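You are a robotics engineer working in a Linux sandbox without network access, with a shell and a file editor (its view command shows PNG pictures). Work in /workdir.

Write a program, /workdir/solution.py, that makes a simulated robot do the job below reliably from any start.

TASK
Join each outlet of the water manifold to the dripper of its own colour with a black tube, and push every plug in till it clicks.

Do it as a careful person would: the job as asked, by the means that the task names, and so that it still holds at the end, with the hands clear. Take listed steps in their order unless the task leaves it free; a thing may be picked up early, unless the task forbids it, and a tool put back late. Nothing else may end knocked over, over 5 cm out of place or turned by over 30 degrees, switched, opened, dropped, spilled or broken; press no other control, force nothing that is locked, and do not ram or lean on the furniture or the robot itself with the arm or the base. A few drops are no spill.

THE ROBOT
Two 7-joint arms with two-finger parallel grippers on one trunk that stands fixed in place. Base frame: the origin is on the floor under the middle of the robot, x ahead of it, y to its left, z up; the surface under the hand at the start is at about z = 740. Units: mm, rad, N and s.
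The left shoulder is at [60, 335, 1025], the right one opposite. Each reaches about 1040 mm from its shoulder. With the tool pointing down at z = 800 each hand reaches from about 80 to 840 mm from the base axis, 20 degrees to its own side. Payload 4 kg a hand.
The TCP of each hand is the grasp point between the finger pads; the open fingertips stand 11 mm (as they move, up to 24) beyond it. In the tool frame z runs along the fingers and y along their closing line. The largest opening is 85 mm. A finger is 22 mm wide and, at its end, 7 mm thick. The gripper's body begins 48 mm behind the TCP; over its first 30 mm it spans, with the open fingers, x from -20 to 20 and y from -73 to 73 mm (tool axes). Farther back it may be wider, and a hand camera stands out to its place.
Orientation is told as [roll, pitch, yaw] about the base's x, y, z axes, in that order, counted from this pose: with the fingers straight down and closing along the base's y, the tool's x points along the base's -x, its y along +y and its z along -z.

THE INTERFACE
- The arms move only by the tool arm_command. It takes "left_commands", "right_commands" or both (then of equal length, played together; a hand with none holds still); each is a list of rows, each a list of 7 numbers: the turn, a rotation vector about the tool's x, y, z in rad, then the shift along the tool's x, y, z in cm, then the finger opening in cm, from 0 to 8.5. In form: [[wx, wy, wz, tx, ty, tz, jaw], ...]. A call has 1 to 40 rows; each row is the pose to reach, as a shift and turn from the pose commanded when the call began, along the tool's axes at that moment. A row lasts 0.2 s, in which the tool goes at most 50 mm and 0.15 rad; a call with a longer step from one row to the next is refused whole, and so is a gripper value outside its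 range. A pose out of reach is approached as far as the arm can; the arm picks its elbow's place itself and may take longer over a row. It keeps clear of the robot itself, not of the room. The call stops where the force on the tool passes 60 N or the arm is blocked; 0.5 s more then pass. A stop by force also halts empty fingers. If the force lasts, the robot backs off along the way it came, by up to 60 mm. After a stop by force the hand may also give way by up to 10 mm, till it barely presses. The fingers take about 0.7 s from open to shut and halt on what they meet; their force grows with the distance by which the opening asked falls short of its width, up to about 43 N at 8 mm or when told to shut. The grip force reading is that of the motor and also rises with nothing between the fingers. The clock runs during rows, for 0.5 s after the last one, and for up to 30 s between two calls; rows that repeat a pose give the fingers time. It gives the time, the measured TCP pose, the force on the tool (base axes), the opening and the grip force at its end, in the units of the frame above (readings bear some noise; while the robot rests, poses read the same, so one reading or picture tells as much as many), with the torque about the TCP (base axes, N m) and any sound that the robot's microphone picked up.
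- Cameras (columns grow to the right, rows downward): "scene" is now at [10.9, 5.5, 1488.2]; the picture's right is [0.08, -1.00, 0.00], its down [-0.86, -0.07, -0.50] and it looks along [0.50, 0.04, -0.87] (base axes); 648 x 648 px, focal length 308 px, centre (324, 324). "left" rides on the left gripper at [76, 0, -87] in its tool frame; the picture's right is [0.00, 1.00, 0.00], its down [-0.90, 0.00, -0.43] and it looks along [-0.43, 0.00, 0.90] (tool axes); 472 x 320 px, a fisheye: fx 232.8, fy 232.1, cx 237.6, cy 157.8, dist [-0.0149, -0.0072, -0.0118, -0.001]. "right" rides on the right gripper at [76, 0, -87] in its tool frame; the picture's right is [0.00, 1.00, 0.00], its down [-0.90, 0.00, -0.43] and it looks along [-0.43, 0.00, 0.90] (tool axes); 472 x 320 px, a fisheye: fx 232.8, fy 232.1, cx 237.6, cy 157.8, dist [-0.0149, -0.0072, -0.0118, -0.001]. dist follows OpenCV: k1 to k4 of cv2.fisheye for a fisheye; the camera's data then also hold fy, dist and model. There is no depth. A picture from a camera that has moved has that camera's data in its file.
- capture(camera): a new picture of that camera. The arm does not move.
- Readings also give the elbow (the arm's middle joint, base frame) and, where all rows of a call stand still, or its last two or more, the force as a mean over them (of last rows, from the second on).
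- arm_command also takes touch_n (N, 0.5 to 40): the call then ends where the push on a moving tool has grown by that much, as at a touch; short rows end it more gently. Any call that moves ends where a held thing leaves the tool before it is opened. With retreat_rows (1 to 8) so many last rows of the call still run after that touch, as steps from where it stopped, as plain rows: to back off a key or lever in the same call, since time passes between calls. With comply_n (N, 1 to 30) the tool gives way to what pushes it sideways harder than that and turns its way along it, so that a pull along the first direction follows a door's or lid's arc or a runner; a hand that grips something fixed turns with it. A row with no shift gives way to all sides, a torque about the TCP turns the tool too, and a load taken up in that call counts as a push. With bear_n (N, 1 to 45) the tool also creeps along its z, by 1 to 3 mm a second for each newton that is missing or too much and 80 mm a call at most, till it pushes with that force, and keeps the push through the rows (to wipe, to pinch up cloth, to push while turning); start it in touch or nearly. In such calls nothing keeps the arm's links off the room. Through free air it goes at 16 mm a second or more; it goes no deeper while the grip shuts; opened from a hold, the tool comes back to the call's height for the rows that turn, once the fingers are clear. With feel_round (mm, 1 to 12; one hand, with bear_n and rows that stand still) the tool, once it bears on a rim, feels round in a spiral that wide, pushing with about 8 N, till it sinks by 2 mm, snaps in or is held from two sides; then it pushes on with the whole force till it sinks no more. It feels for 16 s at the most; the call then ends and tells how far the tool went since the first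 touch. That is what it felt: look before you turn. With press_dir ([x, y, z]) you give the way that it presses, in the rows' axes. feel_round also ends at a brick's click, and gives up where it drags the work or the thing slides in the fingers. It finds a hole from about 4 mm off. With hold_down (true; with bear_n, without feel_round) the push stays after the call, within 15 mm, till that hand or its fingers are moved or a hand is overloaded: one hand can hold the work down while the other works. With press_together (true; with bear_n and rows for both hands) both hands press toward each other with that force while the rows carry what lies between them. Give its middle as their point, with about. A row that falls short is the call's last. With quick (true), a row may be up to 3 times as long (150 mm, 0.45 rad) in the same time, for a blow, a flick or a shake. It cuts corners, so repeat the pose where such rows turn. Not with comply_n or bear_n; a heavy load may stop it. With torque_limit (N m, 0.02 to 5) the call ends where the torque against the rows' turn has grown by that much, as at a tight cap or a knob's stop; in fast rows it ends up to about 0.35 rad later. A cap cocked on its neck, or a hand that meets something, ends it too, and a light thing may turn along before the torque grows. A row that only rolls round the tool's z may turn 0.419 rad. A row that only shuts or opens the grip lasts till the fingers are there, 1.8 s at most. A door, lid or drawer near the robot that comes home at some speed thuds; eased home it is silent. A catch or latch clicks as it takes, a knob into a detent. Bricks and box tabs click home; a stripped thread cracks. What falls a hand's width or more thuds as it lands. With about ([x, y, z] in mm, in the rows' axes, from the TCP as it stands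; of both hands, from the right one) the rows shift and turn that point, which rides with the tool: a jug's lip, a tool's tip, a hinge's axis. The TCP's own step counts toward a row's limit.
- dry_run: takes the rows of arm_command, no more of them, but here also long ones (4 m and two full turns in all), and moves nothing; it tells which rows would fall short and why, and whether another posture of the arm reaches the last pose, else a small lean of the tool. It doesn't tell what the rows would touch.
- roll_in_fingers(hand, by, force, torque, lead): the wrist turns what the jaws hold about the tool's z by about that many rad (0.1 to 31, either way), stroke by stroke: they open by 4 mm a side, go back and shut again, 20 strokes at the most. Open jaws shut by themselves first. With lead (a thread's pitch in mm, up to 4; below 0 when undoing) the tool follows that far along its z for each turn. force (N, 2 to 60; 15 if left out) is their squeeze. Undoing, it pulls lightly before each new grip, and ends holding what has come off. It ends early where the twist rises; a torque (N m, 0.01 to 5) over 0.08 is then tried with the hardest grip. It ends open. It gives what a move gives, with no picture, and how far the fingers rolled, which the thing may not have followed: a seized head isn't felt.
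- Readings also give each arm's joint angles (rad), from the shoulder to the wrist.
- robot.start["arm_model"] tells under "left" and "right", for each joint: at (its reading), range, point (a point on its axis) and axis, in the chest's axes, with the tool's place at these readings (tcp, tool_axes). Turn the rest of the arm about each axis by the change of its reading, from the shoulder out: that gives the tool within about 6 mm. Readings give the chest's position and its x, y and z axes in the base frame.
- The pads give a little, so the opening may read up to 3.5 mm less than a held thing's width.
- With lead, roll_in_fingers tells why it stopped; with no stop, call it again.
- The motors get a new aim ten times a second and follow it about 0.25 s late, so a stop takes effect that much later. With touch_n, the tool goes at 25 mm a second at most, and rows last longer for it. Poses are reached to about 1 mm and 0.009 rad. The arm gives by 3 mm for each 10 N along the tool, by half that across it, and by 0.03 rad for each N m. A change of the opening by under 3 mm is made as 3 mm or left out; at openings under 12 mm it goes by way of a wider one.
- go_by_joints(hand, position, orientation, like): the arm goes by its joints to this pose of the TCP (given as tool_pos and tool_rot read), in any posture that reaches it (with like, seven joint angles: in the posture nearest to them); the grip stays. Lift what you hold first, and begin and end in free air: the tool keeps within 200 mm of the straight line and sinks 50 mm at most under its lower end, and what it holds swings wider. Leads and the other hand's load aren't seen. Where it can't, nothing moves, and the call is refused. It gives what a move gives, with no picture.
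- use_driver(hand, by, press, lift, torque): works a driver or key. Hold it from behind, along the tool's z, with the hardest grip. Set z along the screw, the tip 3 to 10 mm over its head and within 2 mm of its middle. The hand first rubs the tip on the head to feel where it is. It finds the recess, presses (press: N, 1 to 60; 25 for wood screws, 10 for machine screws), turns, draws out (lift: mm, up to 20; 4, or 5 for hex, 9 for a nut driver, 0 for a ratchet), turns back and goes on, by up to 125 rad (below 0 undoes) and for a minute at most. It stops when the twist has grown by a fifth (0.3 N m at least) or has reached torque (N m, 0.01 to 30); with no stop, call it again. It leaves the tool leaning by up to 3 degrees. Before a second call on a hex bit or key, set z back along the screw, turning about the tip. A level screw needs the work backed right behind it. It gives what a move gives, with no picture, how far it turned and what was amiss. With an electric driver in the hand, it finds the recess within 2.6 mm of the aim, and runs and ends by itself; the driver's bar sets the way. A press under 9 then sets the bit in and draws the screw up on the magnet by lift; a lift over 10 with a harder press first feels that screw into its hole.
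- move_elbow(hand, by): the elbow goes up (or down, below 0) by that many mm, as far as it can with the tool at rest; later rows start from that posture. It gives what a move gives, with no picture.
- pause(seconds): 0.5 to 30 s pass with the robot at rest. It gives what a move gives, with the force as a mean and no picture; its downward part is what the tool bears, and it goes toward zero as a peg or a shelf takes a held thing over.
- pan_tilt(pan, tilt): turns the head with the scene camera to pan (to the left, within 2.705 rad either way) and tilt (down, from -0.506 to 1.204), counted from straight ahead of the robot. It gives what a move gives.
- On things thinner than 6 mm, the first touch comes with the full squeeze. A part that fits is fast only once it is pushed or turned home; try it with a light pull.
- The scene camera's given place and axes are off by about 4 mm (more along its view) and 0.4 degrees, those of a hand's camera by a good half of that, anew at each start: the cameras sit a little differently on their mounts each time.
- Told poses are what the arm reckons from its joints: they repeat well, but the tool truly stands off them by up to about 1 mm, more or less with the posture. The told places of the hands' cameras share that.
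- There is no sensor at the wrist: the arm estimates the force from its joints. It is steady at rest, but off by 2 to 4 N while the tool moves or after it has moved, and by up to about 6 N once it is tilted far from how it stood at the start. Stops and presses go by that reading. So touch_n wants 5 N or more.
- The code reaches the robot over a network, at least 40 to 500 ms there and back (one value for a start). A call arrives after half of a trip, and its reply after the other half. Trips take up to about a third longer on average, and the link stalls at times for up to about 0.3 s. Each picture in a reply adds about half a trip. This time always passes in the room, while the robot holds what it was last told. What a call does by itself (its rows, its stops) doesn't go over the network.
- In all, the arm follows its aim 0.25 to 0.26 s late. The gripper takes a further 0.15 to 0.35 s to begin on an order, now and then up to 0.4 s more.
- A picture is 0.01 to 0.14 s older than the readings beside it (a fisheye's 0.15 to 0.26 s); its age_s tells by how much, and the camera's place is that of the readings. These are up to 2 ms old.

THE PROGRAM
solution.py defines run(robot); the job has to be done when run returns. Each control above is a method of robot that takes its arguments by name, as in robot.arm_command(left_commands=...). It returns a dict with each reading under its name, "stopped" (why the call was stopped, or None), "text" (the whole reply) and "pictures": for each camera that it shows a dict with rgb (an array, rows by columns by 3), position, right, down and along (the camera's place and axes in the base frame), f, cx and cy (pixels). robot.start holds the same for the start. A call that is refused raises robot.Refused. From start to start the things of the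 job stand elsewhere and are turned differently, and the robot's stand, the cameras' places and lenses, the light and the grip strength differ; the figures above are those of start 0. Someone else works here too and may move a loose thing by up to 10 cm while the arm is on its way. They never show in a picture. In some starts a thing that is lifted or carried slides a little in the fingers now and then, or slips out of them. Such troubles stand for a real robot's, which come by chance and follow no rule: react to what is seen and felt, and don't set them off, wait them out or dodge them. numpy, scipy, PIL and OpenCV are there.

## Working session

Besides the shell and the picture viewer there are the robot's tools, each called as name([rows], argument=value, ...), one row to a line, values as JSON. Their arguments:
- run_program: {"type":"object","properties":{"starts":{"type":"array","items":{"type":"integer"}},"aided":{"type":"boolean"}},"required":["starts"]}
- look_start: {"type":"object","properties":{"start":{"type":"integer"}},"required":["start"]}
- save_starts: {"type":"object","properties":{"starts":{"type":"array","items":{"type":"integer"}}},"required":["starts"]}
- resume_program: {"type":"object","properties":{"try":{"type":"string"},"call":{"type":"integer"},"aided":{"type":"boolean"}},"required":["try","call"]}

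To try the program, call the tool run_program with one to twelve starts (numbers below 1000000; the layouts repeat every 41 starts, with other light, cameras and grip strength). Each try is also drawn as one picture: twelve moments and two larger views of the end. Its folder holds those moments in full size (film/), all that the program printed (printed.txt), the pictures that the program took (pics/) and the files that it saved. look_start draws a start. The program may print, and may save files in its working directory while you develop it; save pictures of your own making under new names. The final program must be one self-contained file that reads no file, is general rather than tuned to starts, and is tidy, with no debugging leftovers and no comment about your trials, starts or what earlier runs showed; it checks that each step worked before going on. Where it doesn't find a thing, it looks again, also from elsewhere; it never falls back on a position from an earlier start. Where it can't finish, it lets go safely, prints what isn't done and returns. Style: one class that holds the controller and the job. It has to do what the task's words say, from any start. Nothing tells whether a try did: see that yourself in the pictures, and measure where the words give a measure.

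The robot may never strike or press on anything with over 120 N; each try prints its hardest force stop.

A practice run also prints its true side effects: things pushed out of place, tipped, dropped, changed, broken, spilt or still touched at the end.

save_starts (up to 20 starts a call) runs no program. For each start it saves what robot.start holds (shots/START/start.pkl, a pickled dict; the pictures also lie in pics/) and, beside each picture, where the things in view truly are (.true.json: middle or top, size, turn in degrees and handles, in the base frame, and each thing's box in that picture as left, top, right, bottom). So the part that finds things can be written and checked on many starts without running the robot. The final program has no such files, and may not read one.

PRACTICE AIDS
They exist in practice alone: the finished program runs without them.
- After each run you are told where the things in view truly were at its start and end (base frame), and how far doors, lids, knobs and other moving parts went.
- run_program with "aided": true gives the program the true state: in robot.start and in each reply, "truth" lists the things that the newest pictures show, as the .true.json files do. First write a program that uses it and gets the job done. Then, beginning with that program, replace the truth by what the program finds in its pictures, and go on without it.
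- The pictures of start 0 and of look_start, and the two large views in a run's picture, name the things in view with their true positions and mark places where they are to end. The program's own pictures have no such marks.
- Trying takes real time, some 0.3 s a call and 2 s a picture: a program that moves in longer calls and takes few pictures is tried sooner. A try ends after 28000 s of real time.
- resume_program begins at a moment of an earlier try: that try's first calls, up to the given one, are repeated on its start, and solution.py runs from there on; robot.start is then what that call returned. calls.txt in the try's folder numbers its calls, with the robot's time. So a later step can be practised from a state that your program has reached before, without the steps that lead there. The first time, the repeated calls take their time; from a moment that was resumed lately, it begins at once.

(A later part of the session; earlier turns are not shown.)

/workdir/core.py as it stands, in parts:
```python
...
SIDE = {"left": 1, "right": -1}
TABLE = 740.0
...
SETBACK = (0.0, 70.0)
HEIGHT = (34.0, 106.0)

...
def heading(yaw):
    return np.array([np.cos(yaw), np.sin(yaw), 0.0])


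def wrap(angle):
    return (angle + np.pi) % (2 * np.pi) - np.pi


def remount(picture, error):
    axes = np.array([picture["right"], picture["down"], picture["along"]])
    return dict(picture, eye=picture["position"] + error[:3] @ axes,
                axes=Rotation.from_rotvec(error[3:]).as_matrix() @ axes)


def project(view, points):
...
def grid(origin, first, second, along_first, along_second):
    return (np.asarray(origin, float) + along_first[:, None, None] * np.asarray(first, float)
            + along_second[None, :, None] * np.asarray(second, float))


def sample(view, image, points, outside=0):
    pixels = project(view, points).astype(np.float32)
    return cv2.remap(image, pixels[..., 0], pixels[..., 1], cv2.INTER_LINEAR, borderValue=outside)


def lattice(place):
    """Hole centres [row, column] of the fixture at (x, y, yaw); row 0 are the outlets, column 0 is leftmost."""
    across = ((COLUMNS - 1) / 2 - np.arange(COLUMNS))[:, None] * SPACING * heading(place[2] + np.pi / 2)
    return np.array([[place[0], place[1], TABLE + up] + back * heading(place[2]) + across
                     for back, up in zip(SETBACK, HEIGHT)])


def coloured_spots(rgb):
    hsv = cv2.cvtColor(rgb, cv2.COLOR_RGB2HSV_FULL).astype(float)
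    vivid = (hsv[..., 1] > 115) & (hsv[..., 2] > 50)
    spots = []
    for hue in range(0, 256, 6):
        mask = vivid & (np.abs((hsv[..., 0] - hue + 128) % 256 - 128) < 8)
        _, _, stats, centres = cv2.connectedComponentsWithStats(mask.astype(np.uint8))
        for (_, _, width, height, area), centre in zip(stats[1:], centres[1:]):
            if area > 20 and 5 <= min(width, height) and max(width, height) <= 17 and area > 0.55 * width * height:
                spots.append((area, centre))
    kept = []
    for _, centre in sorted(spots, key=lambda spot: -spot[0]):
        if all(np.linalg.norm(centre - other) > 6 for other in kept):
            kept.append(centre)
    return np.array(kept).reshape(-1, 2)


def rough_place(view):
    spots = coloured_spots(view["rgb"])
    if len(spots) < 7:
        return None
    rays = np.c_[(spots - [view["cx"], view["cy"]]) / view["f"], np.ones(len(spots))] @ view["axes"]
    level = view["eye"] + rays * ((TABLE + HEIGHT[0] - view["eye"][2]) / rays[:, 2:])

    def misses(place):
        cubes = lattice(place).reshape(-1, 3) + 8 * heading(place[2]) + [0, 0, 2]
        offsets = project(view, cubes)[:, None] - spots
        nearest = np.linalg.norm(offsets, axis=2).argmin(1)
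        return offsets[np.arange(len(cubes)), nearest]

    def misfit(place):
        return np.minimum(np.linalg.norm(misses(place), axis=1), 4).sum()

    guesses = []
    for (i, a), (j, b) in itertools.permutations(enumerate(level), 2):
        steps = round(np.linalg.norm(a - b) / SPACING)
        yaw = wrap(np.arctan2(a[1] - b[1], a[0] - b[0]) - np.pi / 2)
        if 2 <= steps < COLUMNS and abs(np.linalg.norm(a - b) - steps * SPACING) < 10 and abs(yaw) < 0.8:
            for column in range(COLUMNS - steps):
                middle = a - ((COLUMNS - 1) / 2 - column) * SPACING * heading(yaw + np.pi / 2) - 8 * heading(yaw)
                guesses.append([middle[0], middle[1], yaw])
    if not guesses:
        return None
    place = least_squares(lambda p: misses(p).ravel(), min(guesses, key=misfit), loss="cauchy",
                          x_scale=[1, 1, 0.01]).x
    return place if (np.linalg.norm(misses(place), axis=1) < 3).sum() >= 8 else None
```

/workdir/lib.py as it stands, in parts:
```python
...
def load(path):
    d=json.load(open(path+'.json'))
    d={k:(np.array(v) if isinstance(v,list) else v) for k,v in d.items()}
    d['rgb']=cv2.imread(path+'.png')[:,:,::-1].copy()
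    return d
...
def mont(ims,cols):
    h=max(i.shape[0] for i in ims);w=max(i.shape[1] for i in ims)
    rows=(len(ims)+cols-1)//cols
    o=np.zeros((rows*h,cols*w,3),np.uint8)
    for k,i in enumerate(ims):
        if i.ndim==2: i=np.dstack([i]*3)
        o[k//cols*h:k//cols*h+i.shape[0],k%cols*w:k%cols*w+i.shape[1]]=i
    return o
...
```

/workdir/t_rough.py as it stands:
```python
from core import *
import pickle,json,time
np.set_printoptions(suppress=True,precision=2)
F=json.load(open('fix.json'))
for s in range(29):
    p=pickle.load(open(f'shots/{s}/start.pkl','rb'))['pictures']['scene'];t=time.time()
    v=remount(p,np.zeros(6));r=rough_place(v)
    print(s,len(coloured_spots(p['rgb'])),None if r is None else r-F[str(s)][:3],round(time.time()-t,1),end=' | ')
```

View /workdir/v/a.png

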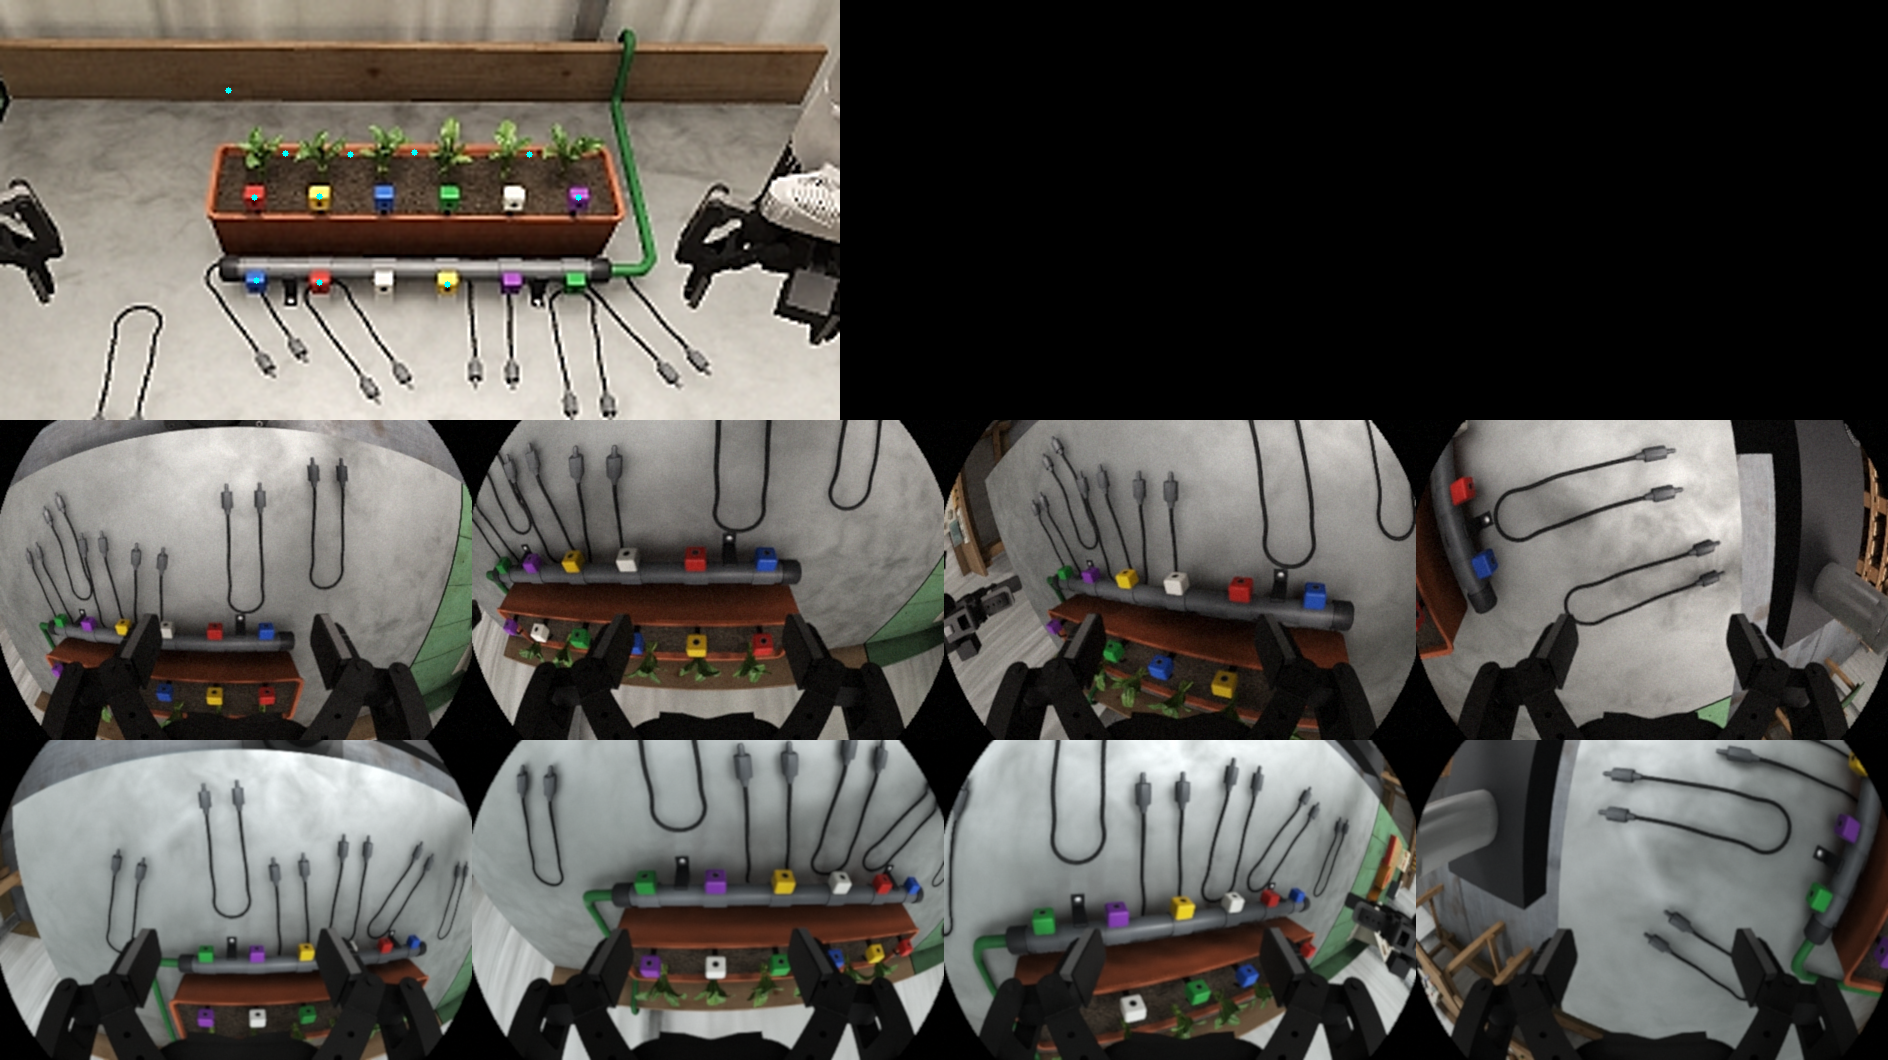

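```bash
cd /workdir; python - <<'E'
s=open('core.py').read()
a=s.index('def coloured_spots');b=s.index('def rough_place')
s=s[:a]+'''def coloured_spots(rgb):
    """Pixels of the small patches whose colour stands out most from their surroundings."""
    chroma = cv2.cvtColor(rgb.astype(np.float32) / 255, cv2.COLOR_RGB2Lab)[..., 1:].copy()
    contrast = np.linalg.norm(cv2.GaussianBlur(chroma, (0, 0), 2) - cv2.GaussianBlur(chroma, (0, 0), 5), axis=2)
    rows, columns = np.nonzero((contrast == cv2.dilate(contrast, np.ones((11, 11)))) & (contrast > 8))
    best = np.argsort(-contrast[rows, columns])[:30]
    return np.c_[columns[best], rows[best]].astype(float)


'''+s[b:]
s+='''

def face_patch(view, hole, yaw, half):
    """The picture laid on the socket's face, at 0.5 mm a pixel, and the points it was taken at."""
    steps = np.arange(-half, half + 0.25, 0.5)
    points = grid(hole, [0, 0, 1], heading(yaw + np.pi / 2), steps, steps)
    return sample(view, view["rgb"].astype(np.float32), points), points


def hole_response(view, hole, yaw, reach):
    """How much each spot within reach of the expected one looks like a dark hole in a plain face."""
    patch, points = face_patch(view, hole, yaw, reach + 8)
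    light = patch.max(2)
    v, u = np.mgrid[-16:17, -16:17].reshape(2, -1) / 2
    radius = np.hypot(u, v)
    inside = radius <= 8
    shading = np.linalg.qr(np.c_[inside, u * inside, v * inside])[0]
    shape = np.clip(radius - 3, 0, 1.5) * inside
    shape -= shading @ (shading.T @ shape)

    def correlate(image, kernel):
        return cv2.filter2D(image.astype(float), -1, kernel.reshape(33, 33))[16:-16, 16:-16]

    spread = correlate(light ** 2, inside * 1.0) - sum(correlate(light, base) ** 2 for base in shading.T)
    score = correlate(light, shape / np.linalg.norm(shape)) / np.sqrt(np.maximum(spread, 0) + 9 * inside.sum())
    return score, points[16:-16, 16:-16]


def faces_camera(view, hole, yaw):
    sight = view["eye"] - hole
    u, v = project(view, hole)
    return 30 < u < 442 and 15 < v < 300 and -sight @ heading(yaw) > 0.4 * np.linalg.norm(sight)


def find_holes(view, place, reach):
    """Pixels of the open holes, by (row, column); all are sought together first, then each by itself."""
    holes = lattice(place)
    maps = {key: hole_response(view, holes[key], place[2], reach) for key in np.ndindex(holes.shape[:2])
            if faces_camera(view, holes[key], place[2])}
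    found = {}
    for key, (score, points) in maps.items():
        together = sum(cv2.dilate(np.maximum(other, 0) ** 3, np.ones((5, 5)))
                       for (row, _), (other, _) in maps.items() if row == key[0])
        shift = points[np.unravel_index(together.argmax(), score.shape)]
        score = np.where(np.linalg.norm(points - shift, axis=2) < 4, score, 0)
        if score.max() > 0.7:
            weight = np.maximum(score - 0.85 * score.max(), 0)
            found[key] = project(view, np.tensordot(weight, points) / weight.sum())
    return found


def calibrate(pictures, place):
    """Fits the fixture's place and the hand cameras' mounting errors to the holes in (hand, picture) pairs."""
    prior = np.tile([2.0, 2.0, 3.0, 0.005, 0.005, 0.005], 2)

    def mounts(x):
        return dict(zip(SIDE, x[3:].reshape(2, 6)))

    def residuals(x):
        holes, out = lattice(x), [x[3:] / prior]
        for (hand, picture), found in zip(pictures, sightings):
            view = remount(picture, mounts(x)[hand])
            out += [(project(view, holes[key]) - pixel) / 0.5 for key, pixel in found.items()]
        return np.concatenate(out)

    x = np.r_[place, np.zeros(12)]
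    for reach in (14, 4):
        sightings = [find_holes(remount(picture, mounts(x)[hand]), x, reach) for hand, picture in pictures]
        x = least_squares(residuals, x, loss="cauchy", f_scale=2.0, x_scale=np.r_[1, 1, 0.005, prior]).x
    good = np.linalg.norm(residuals(x)[12:].reshape(-1, 2), axis=1) < 3
    return x[:3], mounts(x), sightings, good
'''
open('core.py','w').write(s)
E
python t_rough.py; cat > t_cal.py <<'E'
from core import *
import core,glob,time
from lib import load
np.set_printoptions(suppress=True,precision=2,linewidth=200)
for d in sorted(glob.glob('runs/011_*')):
    pl=rough_place(remount(load(sorted(glob.glob(d+'/pics/*scene.png'))[-1][:-4]),np.zeros(6)))
    pics=[(h,load(f[:-4])) for h in SIDE for f in sorted(glob.glob(d+f'/pics/*{h}.png'))[1:]]
    print(d,pl)
    if not pics: continue
    t=time.time();p,m,S,good=calibrate(pics,pl)
    print('  ',p,[len(s) for s in S],good.sum(),len(good),m['left']*[1,1,1,57,57,57],m['right']*[1,1,1,57,57,57],round(time.time()-t,1))
    prior=np.tile([2.0, 2.0, 3.0, 0.005, 0.005, 0.005], 2)
    def res(x):
        core.SPACING=x[15];core.SETBACK=(0,x[16]);core.HEIGHT=(x[17],x[18])
        H=lattice(x);o=[x[3:15]/prior]
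        for (h,pic),f in zip(pics,S):
            v=remount(pic,x[3:9] if h=='left' else x[9:15]);o+=[(project(v,H[k])-u)/.5 for k,u in f.items()]
        return np.concatenate(o)
    r=least_squares(res,np.r_[p,m['left'],m['right'],76,70,34,106],loss='cauchy',f_scale=2,x_scale='jac')
    print('   free',r.x[:3],r.x[15:],np.median(np.abs(r.fun[12:]))*.5)
    core.SPACING=76;core.SETBACK=(0,70);core.HEIGHT=(34,106)
E
python t_cal.py
```

```text
0 30 [ 4.4  -0.24  0.  ] 0.2 | 1 30 [ 4.86  0.1  -0.  ] 0.1 | 2 30 [2.95 0.21 0.  ] 0.1 | 3 30 [ 5.85  0.81 -0.  ] 0.1 | 4 30 [ 3.6  -0.37  0.  ] 0.1 | 5 30 [ 4.19 -0.66 -0.01] 0.1 | 6 30 [ 2.68 -0.41  0.  ] 0.1 | 7 30 [ 3.77 -0.16 -0.  ] 0.1 | 8 30 [ 4.66 -0.02 -0.  ] 0.1 | 9 30 [ 4.61 -0.05 -0.  ] 0.1 | 10 30 [ 2.83 -0.7   0.  ] 0.1 | 11 30 [2.77 0.09 0.  ] 0.1 | 12 30 [ 4.67  0.51 -0.  ] 0.1 | 13 30 [ 3.48 -0.79 -0.  ] 0.1 | 14 30 [ 4.01  0.11 -0.  ] 0.1 | 15 30 [ 3.03  2.04 -0.  ] 0.1 | 16 30 [ 4.4  -0.46  0.01] 0.1 | 17 30 [ 4.32 -0.84  0.  ] 0.1 | 18 30 [ 3.59 -0.25  0.  ] 0.1 | 19 30 [ 3.75 -0.08 -0.  ] 0.1 | 20 30 [ 4.71  0.34 -0.  ] 0.1 | 21 30 [ 2.16 -1.    0.01] 0.1 | 22 30 [4.78 0.35 0.01] 0.1 | 23 30 [3.18 0.17 0.  ] 0.1 | 24 30 [ 3.19 -0.06 -0.  ] 0.1 | 25 30 [ 7.69 -1.51 -0.  ] 0.1 | 26 30 [ 3.8  -0.59 -0.  ] 0.1 | 27 30 [ 7.04  0.56 -0.  ] 0.1 | 28 30 [ 3.25  1.34 -0.  ] 0.1 | runs/011_start14 [659.05  93.22   0.  ]
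   [655.06  95.31   0.  ] [9, 11, 8, 2, 10, 10, 8, 2] 60 60 [-0.64 -1.48 -1.71  0.27 -0.26  0.12] [ 1.31 -3.01  2.03  0.24 -0.01  0.16] 1.0
   free [654.75  95.29   0.  ] [ 76.18  70.14  33.83 104.07] 0.14409911922686547
runs/011_start2 [604.98  96.83  -0.  ]
   [605.09  94.7   -0.  ] [7, 10, 8, 2, 9, 10, 8, 2] 56 56 [-0.53 -0.08  2.3   0.43  0.06  0.06] [ 1.41 -1.37 -3.52  0.37 -0.19  0.02] 1.0
   free [604.71  94.63  -0.  ] [ 76.03  69.41  34.42 105.  ] 0.16198049101558354
runs/011_start20 [565.78 -56.97  -0.02]
   [555.66 -54.88  -0.  ] [10, 10, 8, 2, 9, 9, 6, 2] 55 56 [ 0.93 -1.42 -4.09  0.15 -0.04 -0.24] [ 3.46 -0.39 -1.15  0.16  0.02 -0.02] 1.0
   free [555.41 -55.    -0.  ] [ 76.08  69.72  35.34 105.89] 0.1309981836022729
runs/011_start24 [499.79  52.04   0.  ]
   [504.99  45.49   0.  ] [8, 10, 8, 2, 8, 12, 8, 2] 58 58 [-1.04 -0.19 -1.82  0.41 -0.39 -0.01] [ 3.72 -1.37  1.83  0.48 -0.07 -0.12] 1.0
   free [504.64  45.39   0.  ] [ 76.21  70.34  33.78 104.03] 0.1276084269244393
runs/011_start25 [662.98 -50.89  -0.01]
runs/011_start27 [612.63 -57.73   0.  ]
   [605.74 -55.4    0.  ] [9, 10, 8, 2, 9, 10, 8, 2] 58 58 [-0.76  2.68 -3.66  0.05 -0.55  0.11] [ 2.61  1.32 -0.09  0.13 -0.22  0.  ] 1.0
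   free [603.93 -55.44   0.  ] [ 75.56  69.47  33.61 103.45] 0.1356581564311341
runs/011_start6 [506.35 -98.08  -0.01]
   [ 505.3  -105.04    0.  ] [9, 10, 7, 2, 7, 12, 8, 2] 57 57 [-0.73 -3.37 -1.09  0.07 -0.29  0.18] [ 2.9   1.18  1.92  0.3   0.21 -0.07] 1.0
   free [ 505.25 -105.17    0.  ] [ 76.29  70.14  34.   104.49] 0.11710620036461705
runs/011_start9 [ 630.79 -103.21   -0.01]
   [ 637.57 -106.26    0.03] [0, 2, 0, 0, 0, 2, 1, 0] 4 5 [-0.77  1.1  -2.03  0.13  0.13  0.06] [10.53  2.22  1.28  0.12 -0.13 -0.11] 0.8
   free [-443.31 -134.31    0.02] [  78.52 1158.22   34.     97.49] 0.17245822197274663
```

```bash
cd /workdir; sed -i 's/HEIGHT = (34.0, 106.0)/HEIGHT = (34.0, 104.0)/; s/+ 8 \* heading(place\[2\]) + \[0, 0, 2\]/+ 10 * heading(place[2]) + [0, 0, 4]/' core.py; python - <<'E'
from core import *
import glob
from lib import load,mont
d='runs/011_start9'
ims=[]
for f in (sorted(glob.glob(d+'/pics/*left.png'))[2],sorted(glob.glob(d+'/pics/*right.png'))[2]):
    v=remount(load(f[:-4]),np.zeros(6));im=cv2.resize(v['rgb'][:,:,::-1],None,fx=1.5,fy=1.5)
    for u in project(v,lattice([628,-103,0])).reshape(-1,2): cv2.circle(im,(int(u[0]*1.5),int(u[1]*1.5)),2,(255,255,0),-1)
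    ims.append(im)
cv2.imwrite('v/a.png',mont(ims,2))
E
```

```text
(no output)
```

View /workdir/v/a.png

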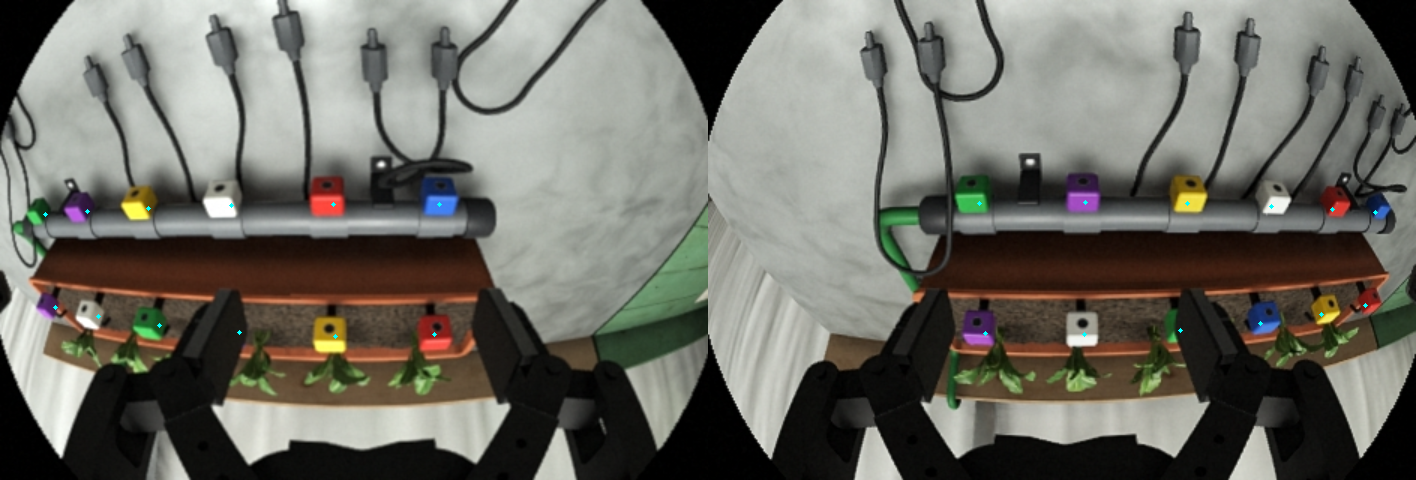

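```bash
cd /workdir; python - <<'E'
s=open('core.py').read()
s=s.replace('''    x = np.r_[place, np.zeros(12)]
    for reach in (14, 4):
        sightings = [find_holes(remount(picture, mounts(x)[hand]), x, reach) for hand, picture in pictures]
''','''    def sight(x, reach):
        return [find_holes(remount(picture, mounts(x)[hand]), x, reach) for hand, picture in pictures]

    guesses = [np.r_[place + [ahead, 0, 0], np.zeros(12)] for ahead in (0, -12, 12, -24, 24, -36, 36)]
    x = max(guesses, key=lambda guess: sum(map(len, sight(guess, 16))))
    for reach in (16, 4):
        sightings = sight(x, reach)
''')
s+='''

PLUG_Z = TABLE + 7.0
PLUG_PARTS = ((-30.0, -20.5, 2.3, 2.3), (-20.5, -12.5, 3.2, 4.5), (-12.5, 9.5, 7.6, 7.6), (9.5, 20.5, 2.7, 2.7))


def shade_map(view, xs, ys):
    """Top view at the height of a lying plug: brightness as a share of the bare table's, and where it is seen."""
    points = grid([0, 0, PLUG_Z], [1, 0, 0], [0, 1, 0], xs, ys)
    light = sample(view, view["rgb"].astype(np.float32).mean(2), points)
    pixels = project(view, points)
    seen = ((np.hypot(pixels[..., 0] - 236, pixels[..., 1] - 160) < 225) & (pixels[..., 1] > 1) & (pixels[..., 1] < 200))
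    size = int(34 / (xs[1] - xs[0])) | 1
    smooth = cv2.GaussianBlur(light, (0, 0), 2 / (xs[1] - xs[0]))
    bare = cv2.morphologyEx(smooth, cv2.MORPH_CLOSE, np.ones((size, size), np.uint8))
    bare = cv2.GaussianBlur(bare, (0, 0), size / 8)
    return light / (bare + 1), bare, seen


def plug_outline(along, across, slant=(0.0, 0.0)):
    """Share of each cell that a plug covers, seen along a line that leans by slant from the vertical."""
    cell = along[1] - along[0]
    canvas = np.zeros((4 * len(along), 4 * len(across)), np.uint8)
    angle = np.linspace(0, 2 * np.pi, 24, endpoint=False)
    ring = np.c_[slant[0] * np.sin(angle), np.cos(angle) + slant[1] * np.sin(angle)]
    for start, end, start_radius, end_radius in PLUG_PARTS:
        rim = np.r_[ring * start_radius + [start, 0], ring * end_radius + [end, 0]]
        pixels = ((rim - [along[0], across[0]]) / cell * 4 + 1.5)[:, ::-1]
        cv2.fillConvexPoly(canvas, cv2.convexHull(np.round(pixels * 16).astype(np.int32)), 255, shift=4)
    return cv2.resize(canvas.astype(np.float32) / 255, (len(across), len(along)), interpolation=cv2.INTER_AREA)


def darkness(shade):
    return np.clip((0.92 - shade) / 0.3, 0, 1)


def plug_candidates(dark, cell):
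    """(row, column, yaw) of the cells of a top view that look most like a plug's middle."""
    steps = np.arange(-round(28 / cell), round(28 / cell) + 1) * cell
    outline = plug_outline(steps, steps)
    near = cv2.dilate(outline, np.ones((int(9 / cell) | 1,) * 2, np.uint8)) * (steps[:, None] > -24)
    scores = []
    yaws = np.radians(np.arange(0, 360, 10))
    for yaw in yaws:
        turn = cv2.getRotationMatrix2D((len(steps) // 2,) * 2, np.degrees(yaw), 1)
        shape, weight = (cv2.warpAffine(image.astype(np.float32), turn, outline.shape) for image in (outline, near))
        weight /= weight.sum()
        shape -= (shape * weight).sum()
        shape /= np.sqrt((shape ** 2 * weight).sum())
        spread = cv2.filter2D(dark ** 2, -1, weight) - cv2.filter2D(dark, -1, weight) ** 2
        scores.append(cv2.filter2D(dark, -1, shape * weight) / np.sqrt(np.maximum(spread, 0) + 0.01))
    best = np.max(scores, axis=0)
    peaks = (best == cv2.dilate(best, np.ones((int(14 / cell) | 1,) * 2, np.uint8))) & (best > 0.5)
    return [(row, column, yaws[np.argmax([score[row, column] for score in scores])])
            for row, column in zip(*np.nonzero(peaks))]


def plug_patch(shade, xs, ys, plug, along, across):
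    points = grid([plug[0], plug[1], 0], heading(plug[2]), heading(plug[2] + np.pi / 2), along, across)
    cells = ((points[..., :2] - [xs[0], ys[0]]) / (xs[1] - xs[0])).astype(np.float32)
    return cv2.remap(shade, cells[..., 1], cells[..., 0], cv2.INTER_LINEAR, borderMode=cv2.BORDER_REPLICATE)


def fit_plug(view, shade, xs, ys, guess):
    """Refines (x, y, yaw) of a plug by its outline; gives it with the match and how hemmed in its flanks are."""
    along, across = np.arange(-25, 27.0), np.arange(-25, 26.0)
    sight = np.array([guess[0], guess[1], PLUG_Z]) - view["eye"]
    slant = [sight @ heading(guess[2] + turn) / -sight[2] for turn in (0, np.pi / 2)]
    outline = cv2.GaussianBlur(plug_outline(along, across, slant), (0, 0), 0.7)
    weight = cv2.dilate(outline, np.ones((7, 7), np.uint8))

    def misfit(plug):
        return (weight * (darkness(plug_patch(shade, xs, ys, plug, along, across)) - outline)).ravel()

    scale = np.array([1, 1, 0.06])
    step = least_squares(lambda s: misfit(guess + (s - 10) * scale), np.full(3, 10.0), diff_step=0.04,
                         loss="soft_l1", f_scale=0.3, max_nfev=20).x
    plug = guess + (step - 10) * scale
    patch = plug_patch(shade, xs, ys, plug, along, across)
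    dark = darkness(patch)
    match = 1 - (misfit(plug) ** 2).sum() / (outline ** 2).sum()
    body = patch[np.ix_(np.abs(along + 1.5) < 8, np.abs(across) < 5)]
    tip = dark[np.ix_((along > 13) & (along < 19), np.abs(across) < 1.5)].mean()
    flanks = (np.abs(along[:, None] + 5) < 15) & (np.abs(across) < 24) & (cv2.dilate(outline, np.ones((5, 5))) < 0.1)
    return {"pose": plug, "match": match, "grey": np.median(body), "solid": darkness(body).mean(), "tip": tip,
            "crowd": float((patch[flanks] < 0.5).sum())}


def find_plugs(view, low, high, cell):
    """Plugs that lie on the table between the corners low and high."""
    xs, ys = (np.arange(a - 40, b + 40, cell) for a, b in zip(low, high))
    shade, bare, seen = shade_map(view, xs, ys)
    plugs = []
    for row, column, yaw in plug_candidates(darkness(shade), cell):
        if seen[row, column] and low[0] < xs[row] < high[0] and low[1] < ys[column] < high[1]:
            plug = max((fit_plug(view, shade, xs, ys, np.array([xs[row] - back * np.cos(yaw), ys[column] - back * np.sin(yaw), yaw + flip]))
                        for flip, back in ((0, 0), (np.pi, 3))), key=lambda plug: plug["match"])
            plug["bare"] = bare[row, column] / np.percentile(bare[seen], 70)
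            plugs.append(plug)
    return plugs
'''
open('core.py','w').write(s)
E
cat > t_plug.py <<'E'
from core import *
import core,glob,time,json,pickle
from lib import load,mont
np.set_printoptions(suppress=True,precision=2,linewidth=200)
import os
C=pickle.load(open('cal.pkl','rb')) if os.path.exists('cal.pkl') else {}
ims=[];T=[];Fp=[]
for d in sorted(glob.glob('runs/011_*')):
    pics=[(h,load(f[:-4])) for h in SIDE for f in sorted(glob.glob(d+f'/pics/*{h}.png'))[1:]]
    if not pics: continue
    if d not in C:
        pl=rough_place(remount(load(sorted(glob.glob(d+'/pics/*scene.png'))[-1][:-4]),np.zeros(6)))
        C[d]=calibrate(pics,pl);print(d,pl,C[d][0],C[d][3].sum())
    p,m=C[d][:2];s=d.split('start')[1]
    tr=np.array([[*t['centre'],np.radians(t['yaw']-90)] for t in json.load(open(f'shots/{s}/pics/000_scene.true.json'))['things'] if t['name']=='tube plug'])
    for k in (0,4):
        h,pic=pics[k];v=remount(pic,m[h]);yc=v['eye'][1]
        lo,hi=(p[0]-272,yc-290),(p[0]-25,yc+290)
        t=time.time();P=find_plugs(v,lo,hi,1.25);t=time.time()-t
        xs,ys=(np.arange(a - 40, b + 40, 1.5) for a, b in zip(lo, hi))
        im=cv2.cvtColor((np.clip(shade_map(v,xs,ys)[0],0,1)*255).astype(np.uint8),cv2.COLOR_GRAY2BGR)
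        for q in P:
            x,y,a=q['pose'];c=np.array([y-ys[0],x-xs[0]])/1.5
            e=np.hypot(tr[:,0]-x,tr[:,1]-y);i=e.argmin();row=[q[k] for k in('match','grey','solid','tip','bare','crowd')]
            if e[i]<8: T.append([int(s),x-tr[i,0],y-tr[i,1],np.degrees(wrap(a-tr[i,3])),*row])
            else: Fp.append([int(s),x-p[0],y-p[1],np.degrees(a),*row])
            cv2.line(im,tuple(c.astype(int)),tuple((c+18*np.array([np.sin(a),np.cos(a)])).astype(int)),(0,255,0) if q['match']>.7 else (0,0,255),1)
        for x,y,_,_ in tr:
            if lo[1]<y<hi[1] and not any(np.hypot(q['pose'][0]-x,q['pose'][1]-y)<8 for q in P): print('miss',s,h,x-p[0],y-yc)
        ims.append(im)
pickle.dump(C,open('cal.pkl','wb'))
T=np.array(T);print(t,len(T));print(np.percentile(T,[0,5,50,95,100],axis=0));print(T[(np.abs(T[:,3])>6)|(T[:,4]<.7)]);Fp=np.array(Fp);print(Fp[Fp[:,4]<.8])
cv2.imwrite('v/a.png',mont(ims,4))
E
python t_plug.py
```

```text
runs/011_start14 [656.02  93.07   0.  ] [654.31  95.28   0.  ] 60
runs/011_start2 [601.92  96.65  -0.  ] [604.24  94.64  -0.  ] 56
runs/011_start20 [562.88 -56.88  -0.02] [554.85 -54.99  -0.  ] 57
miss 20 left -202.84667572551166 -288.0253995384172
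runs/011_start24 [496.93  51.95   0.  ] [504.16  45.4    0.  ] 58
runs/011_start27 [609.65 -57.65   0.  ] [604.78 -55.42   0.  ] 58
miss 27 left -148.78400012942257 -219.6837027079659
miss 27 left -203.78400012942257 -281.6837027079659
runs/011_start6 [503.47 -97.91  -0.01] [ 504.46 -105.11    0.  ] 56
runs/011_start9 [ 627.67 -103.1    -0.  ] [ 604.34 -105.75   -0.  ] 50
1.476952314376831 105
[[  2.    -2.65  -2.9   -9.47   0.71   0.38   0.61   0.64   0.66   0.  ]
 [  2.    -1.05  -1.42  -1.04   0.82   0.45   0.8    0.9    0.75   0.  ]
 [ 14.     0.1   -0.16   0.14   0.96   0.57   0.98   1.     0.94   0.  ]
 [ 27.     1.25   1.79   0.86   0.98   0.67   1.     1.     1.11 107.  ]
 [ 27.     5.26   5.41   2.22   0.99   0.76   1.     1.     1.18 221.  ]]
[[ 9.    5.26  5.41 -9.47  0.81  0.48  0.99  1.    0.9   0.  ]]
[[  14.   -144.52  135.52 ...    1.      1.01    0.  ]
 [  14.   -143.38  179.   ...    1.      0.99    0.  ]
 [  14.   -130.3   181.61 ...    1.      0.99    0.  ]
 ...
 [   9.    -34.08   97.18 ...    1.      0.79    0.  ]
 [   9.    -27.14   -6.57 ...    1.      0.86    0.  ]
 [   9.    -26.93 -209.9  ...    1.      0.93    0.  ]]
```

View /workdir/v/a.png

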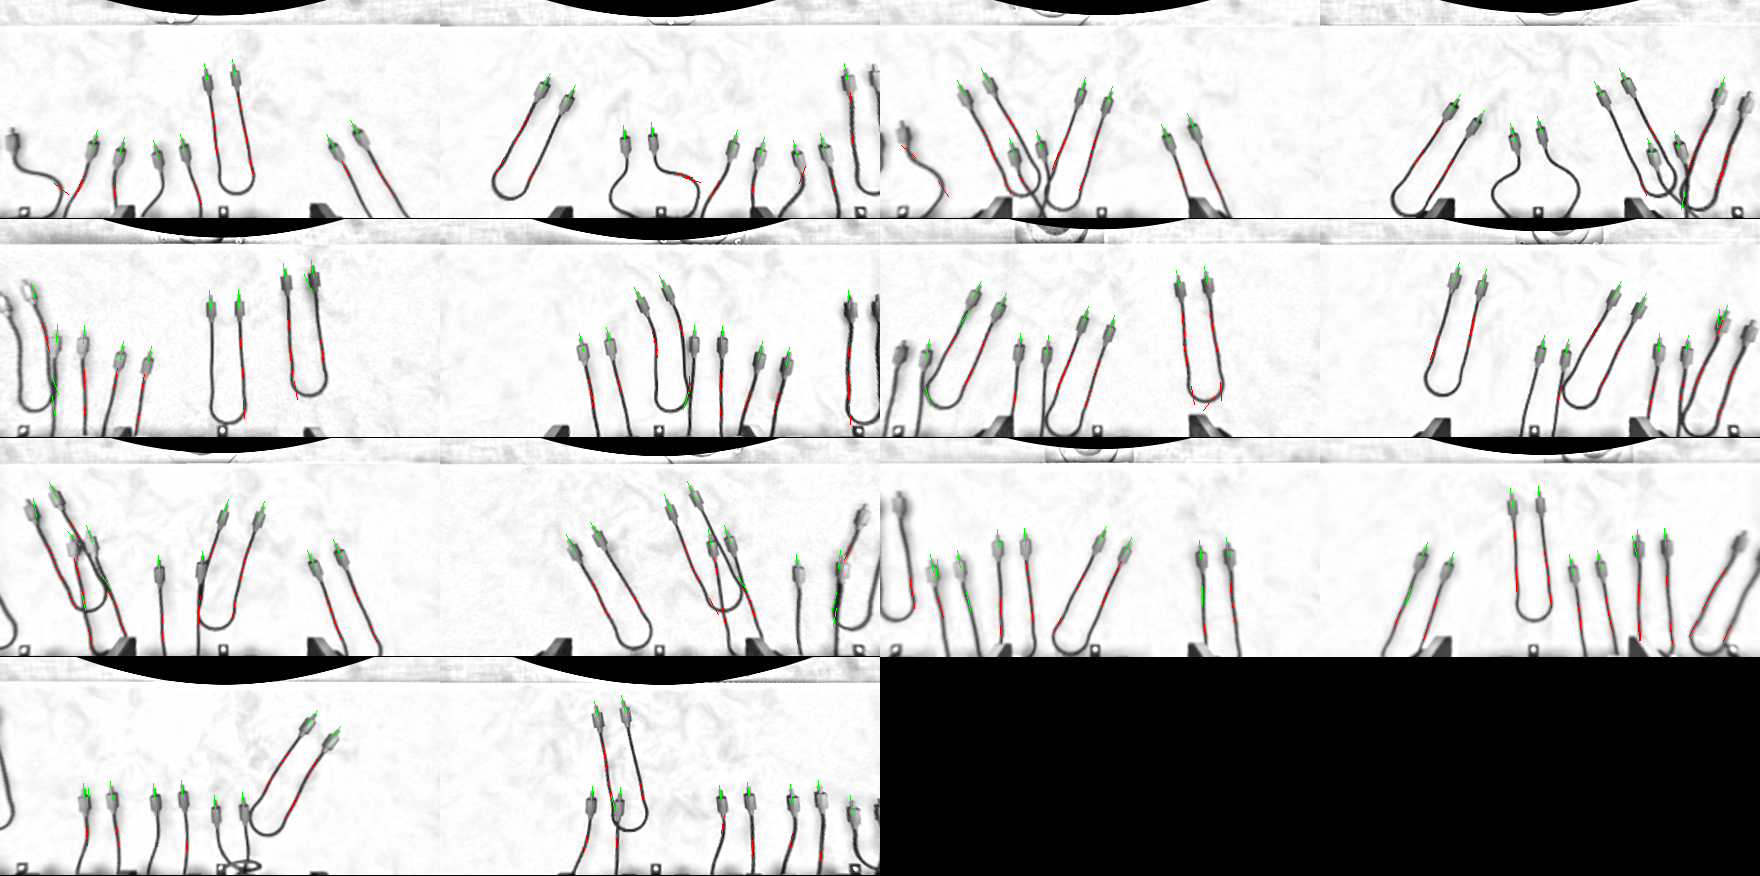

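```bash
cd /workdir; python - <<'E'
s=open('core.py').read()
s=s.replace('''"grey": np.median(body), "solid": darkness(body).mean(), "tip": tip,''','''"grey": np.percentile(body, 25), "solid": np.percentile(body, 90) - np.percentile(body, 10),
            "tip": np.percentile(body, 25) - np.median(plug_patch(shade, xs, ys, plug, np.arange(-32, -23.0), np.arange(-4, 5.0)).min(1)),''')
open('core.py','w').write(s)
E
sed -i 's/print(Fp\[Fp\[:,4\]<.8\])/print(Fp[(Fp[:,4]>.68)\&(Fp[:,4]<.9)]);print(T[T[:,4]<.85])/' t_plug.py; python t_plug.py
```

```text
miss 20 left -202.84667572551166 -288.0253995384172
miss 27 left -148.78400012942257 -219.6837027079659
miss 27 left -203.78400012942257 -281.6837027079659
1.491098165512085 105
[[  2.    -2.65  -2.9   -9.47   0.71   0.31   0.1    0.04   0.66   0.  ]
 [  2.    -1.05  -1.42  -1.04   0.82   0.36   0.14   0.13   0.75   0.  ]
 [ 14.     0.1   -0.16   0.14   0.96   0.5    0.22   0.24   0.94   0.  ]
 [ 27.     1.25   1.79   0.86   0.98   0.61   0.31   0.32   1.11 107.  ]
 [ 27.     5.26   5.41   2.22   0.99   0.65   0.35   0.4    1.18 221.  ]]
[[ 9.    5.26  5.41 -9.47  0.81  0.4   0.28  0.12  0.9   0.  ]]
[[   2.    -57.24   79.48  159.61    0.69    0.37    0.5     0.16    0.9    81.  ]
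 [   2.    -23.91   67.59  349.65    0.75    0.25    0.29    0.07    0.75  150.  ]
 [  20.   -203.74  286.21  202.38    0.77    0.34    0.38    0.11    0.93   22.  ]
 [  20.   -189.22 -127.27  193.55    0.79    0.44    0.33    0.05    0.86    0.  ]
 [  20.    -84.9   -54.87    1.15    0.7     0.38    0.48   -0.13    0.81    0.  ]
 [  20.    -74.23 -101.64   18.41    0.81    0.36    0.29   -0.02    0.8     6.  ]
 [  20.    -45.12 -102.27    6.19    0.72    0.22    0.35   -0.15    0.78    0.  ]
 [  20.    -65.69 -105.19  348.36    0.7     0.21    0.62    0.05    0.89   29.  ]
 [  20.    -52.28 -107.64  344.41    0.7     0.16    0.42   -0.04    0.87   10.  ]
 [  20.    -51.17   28.64  345.87    0.69    0.22    0.54   -0.06    0.71    0.  ]
 [  24.   -174.11  -39.91  326.03    0.73    0.44    0.39    0.08    0.96    0.  ]
 [  24.    -58.73 -105.06  374.06    0.78    0.33    0.29   -0.2     0.84   31.  ]
 [  24.   -149.03  123.65  532.8     0.82    0.34    0.23    0.09    0.83    0.  ]
 [  24.    -59.27 -112.03  349.38    0.69    0.24    0.42   -0.27    0.92   15.  ]
 [  27.   -194.34 -127.53  190.04    0.82    0.32    0.27    0.04    0.99    0.  ]
 [  27.   -151.75  -63.69  222.91    0.83    0.26    0.16   -0.03    0.74   75.  ]
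 [  27.   -108.54  -32.39  395.75    0.77    0.27    0.21   -0.      0.87    4.  ]
 [  27.   -104.75  -64.55  194.68    0.68    0.35    0.46    0.06    0.87   65.  ]
 [  27.    -83.14  -21.49   30.69    0.7     0.22    0.4    -0.03    0.92    2.  ]
 [  27.    -74.43  117.31  350.94    0.7     0.16    0.54   -0.24    0.97    0.  ]
 [  27.    -53.54  -55.07  192.53    0.71    0.26    0.49   -0.04    0.89   43.  ]
 [  27.   -104.61  -34.99  393.44    0.74    0.32    0.54    0.07    0.93   20.  ]
 [  27.    -88.72  -28.38   31.11    0.68    0.26    0.29    0.01    0.91    5.  ]
 [  27.    -79.62  114.38  346.02    0.76    0.14    0.52   -0.28    0.77    0.  ]
 [  27.    -55.8   114.06  348.91    0.72    0.15    0.44    0.05    0.81    0.  ]
 [   6.   -102.42  -85.34  178.02    0.83    0.51    0.18    0.16    0.85    0.  ]
 [   6.    -89.01  313.39    1.74    0.71    0.34    0.47   -0.11    0.9     0.  ]
 [   6.    -79.63  -40.82   12.15    0.71    0.39    0.42   -0.08    0.88    0.  ]
 [   6.    -71.77  -82.59   12.89    0.7     0.4     0.39   -0.12    0.85    0.  ]
 [   6.    -69.04  -82.42   14.55    0.68    0.39    0.37   -0.15    0.81    0.  ]
 [   6.   -137.81    3.46  192.06    0.77    0.39    0.23    0.05    0.97    0.  ]
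 [   6.   -105.59   49.1     0.44    0.68    0.41    0.37    0.      0.91    0.  ]
 [   6.    -86.14 -335.27  342.24    0.7     0.41    0.4    -0.08    0.83    0.  ]
 [   6.    -75.91 -294.38  341.35    0.68    0.42    0.41   -0.08    0.85    0.  ]
 [   9.    -78.06 -212.71  192.01    0.74    0.45    0.34    0.21    0.91   18.  ]]
[[ 20.    -0.49   0.77   2.22   0.82   0.35   0.16   0.15   0.95   0.  ]
 [ 20.    -0.73   3.05  -0.99   0.76   0.57   0.31   0.2    0.75  69.  ]
 [ 27.     1.06  -0.07   0.45   0.71   0.64   0.32   0.31   0.75 221.  ]
 [ 27.     1.38  -0.61  -0.55   0.82   0.52   0.13   0.4    0.94   0.  ]
 [ 27.     0.88  -0.54  -0.03   0.83   0.5    0.3    0.24   0.98 118.  ]
 [ 27.    -0.15  -2.9   -2.42   0.83   0.32   0.28   0.23   0.67   0.  ]
 [  9.     5.26   5.41  -9.47   0.81   0.4    0.28   0.12   0.9    0.  ]
 [  9.    -0.27  -0.24   0.59   0.8    0.52   0.17   0.34   0.88  51.  ]]
```

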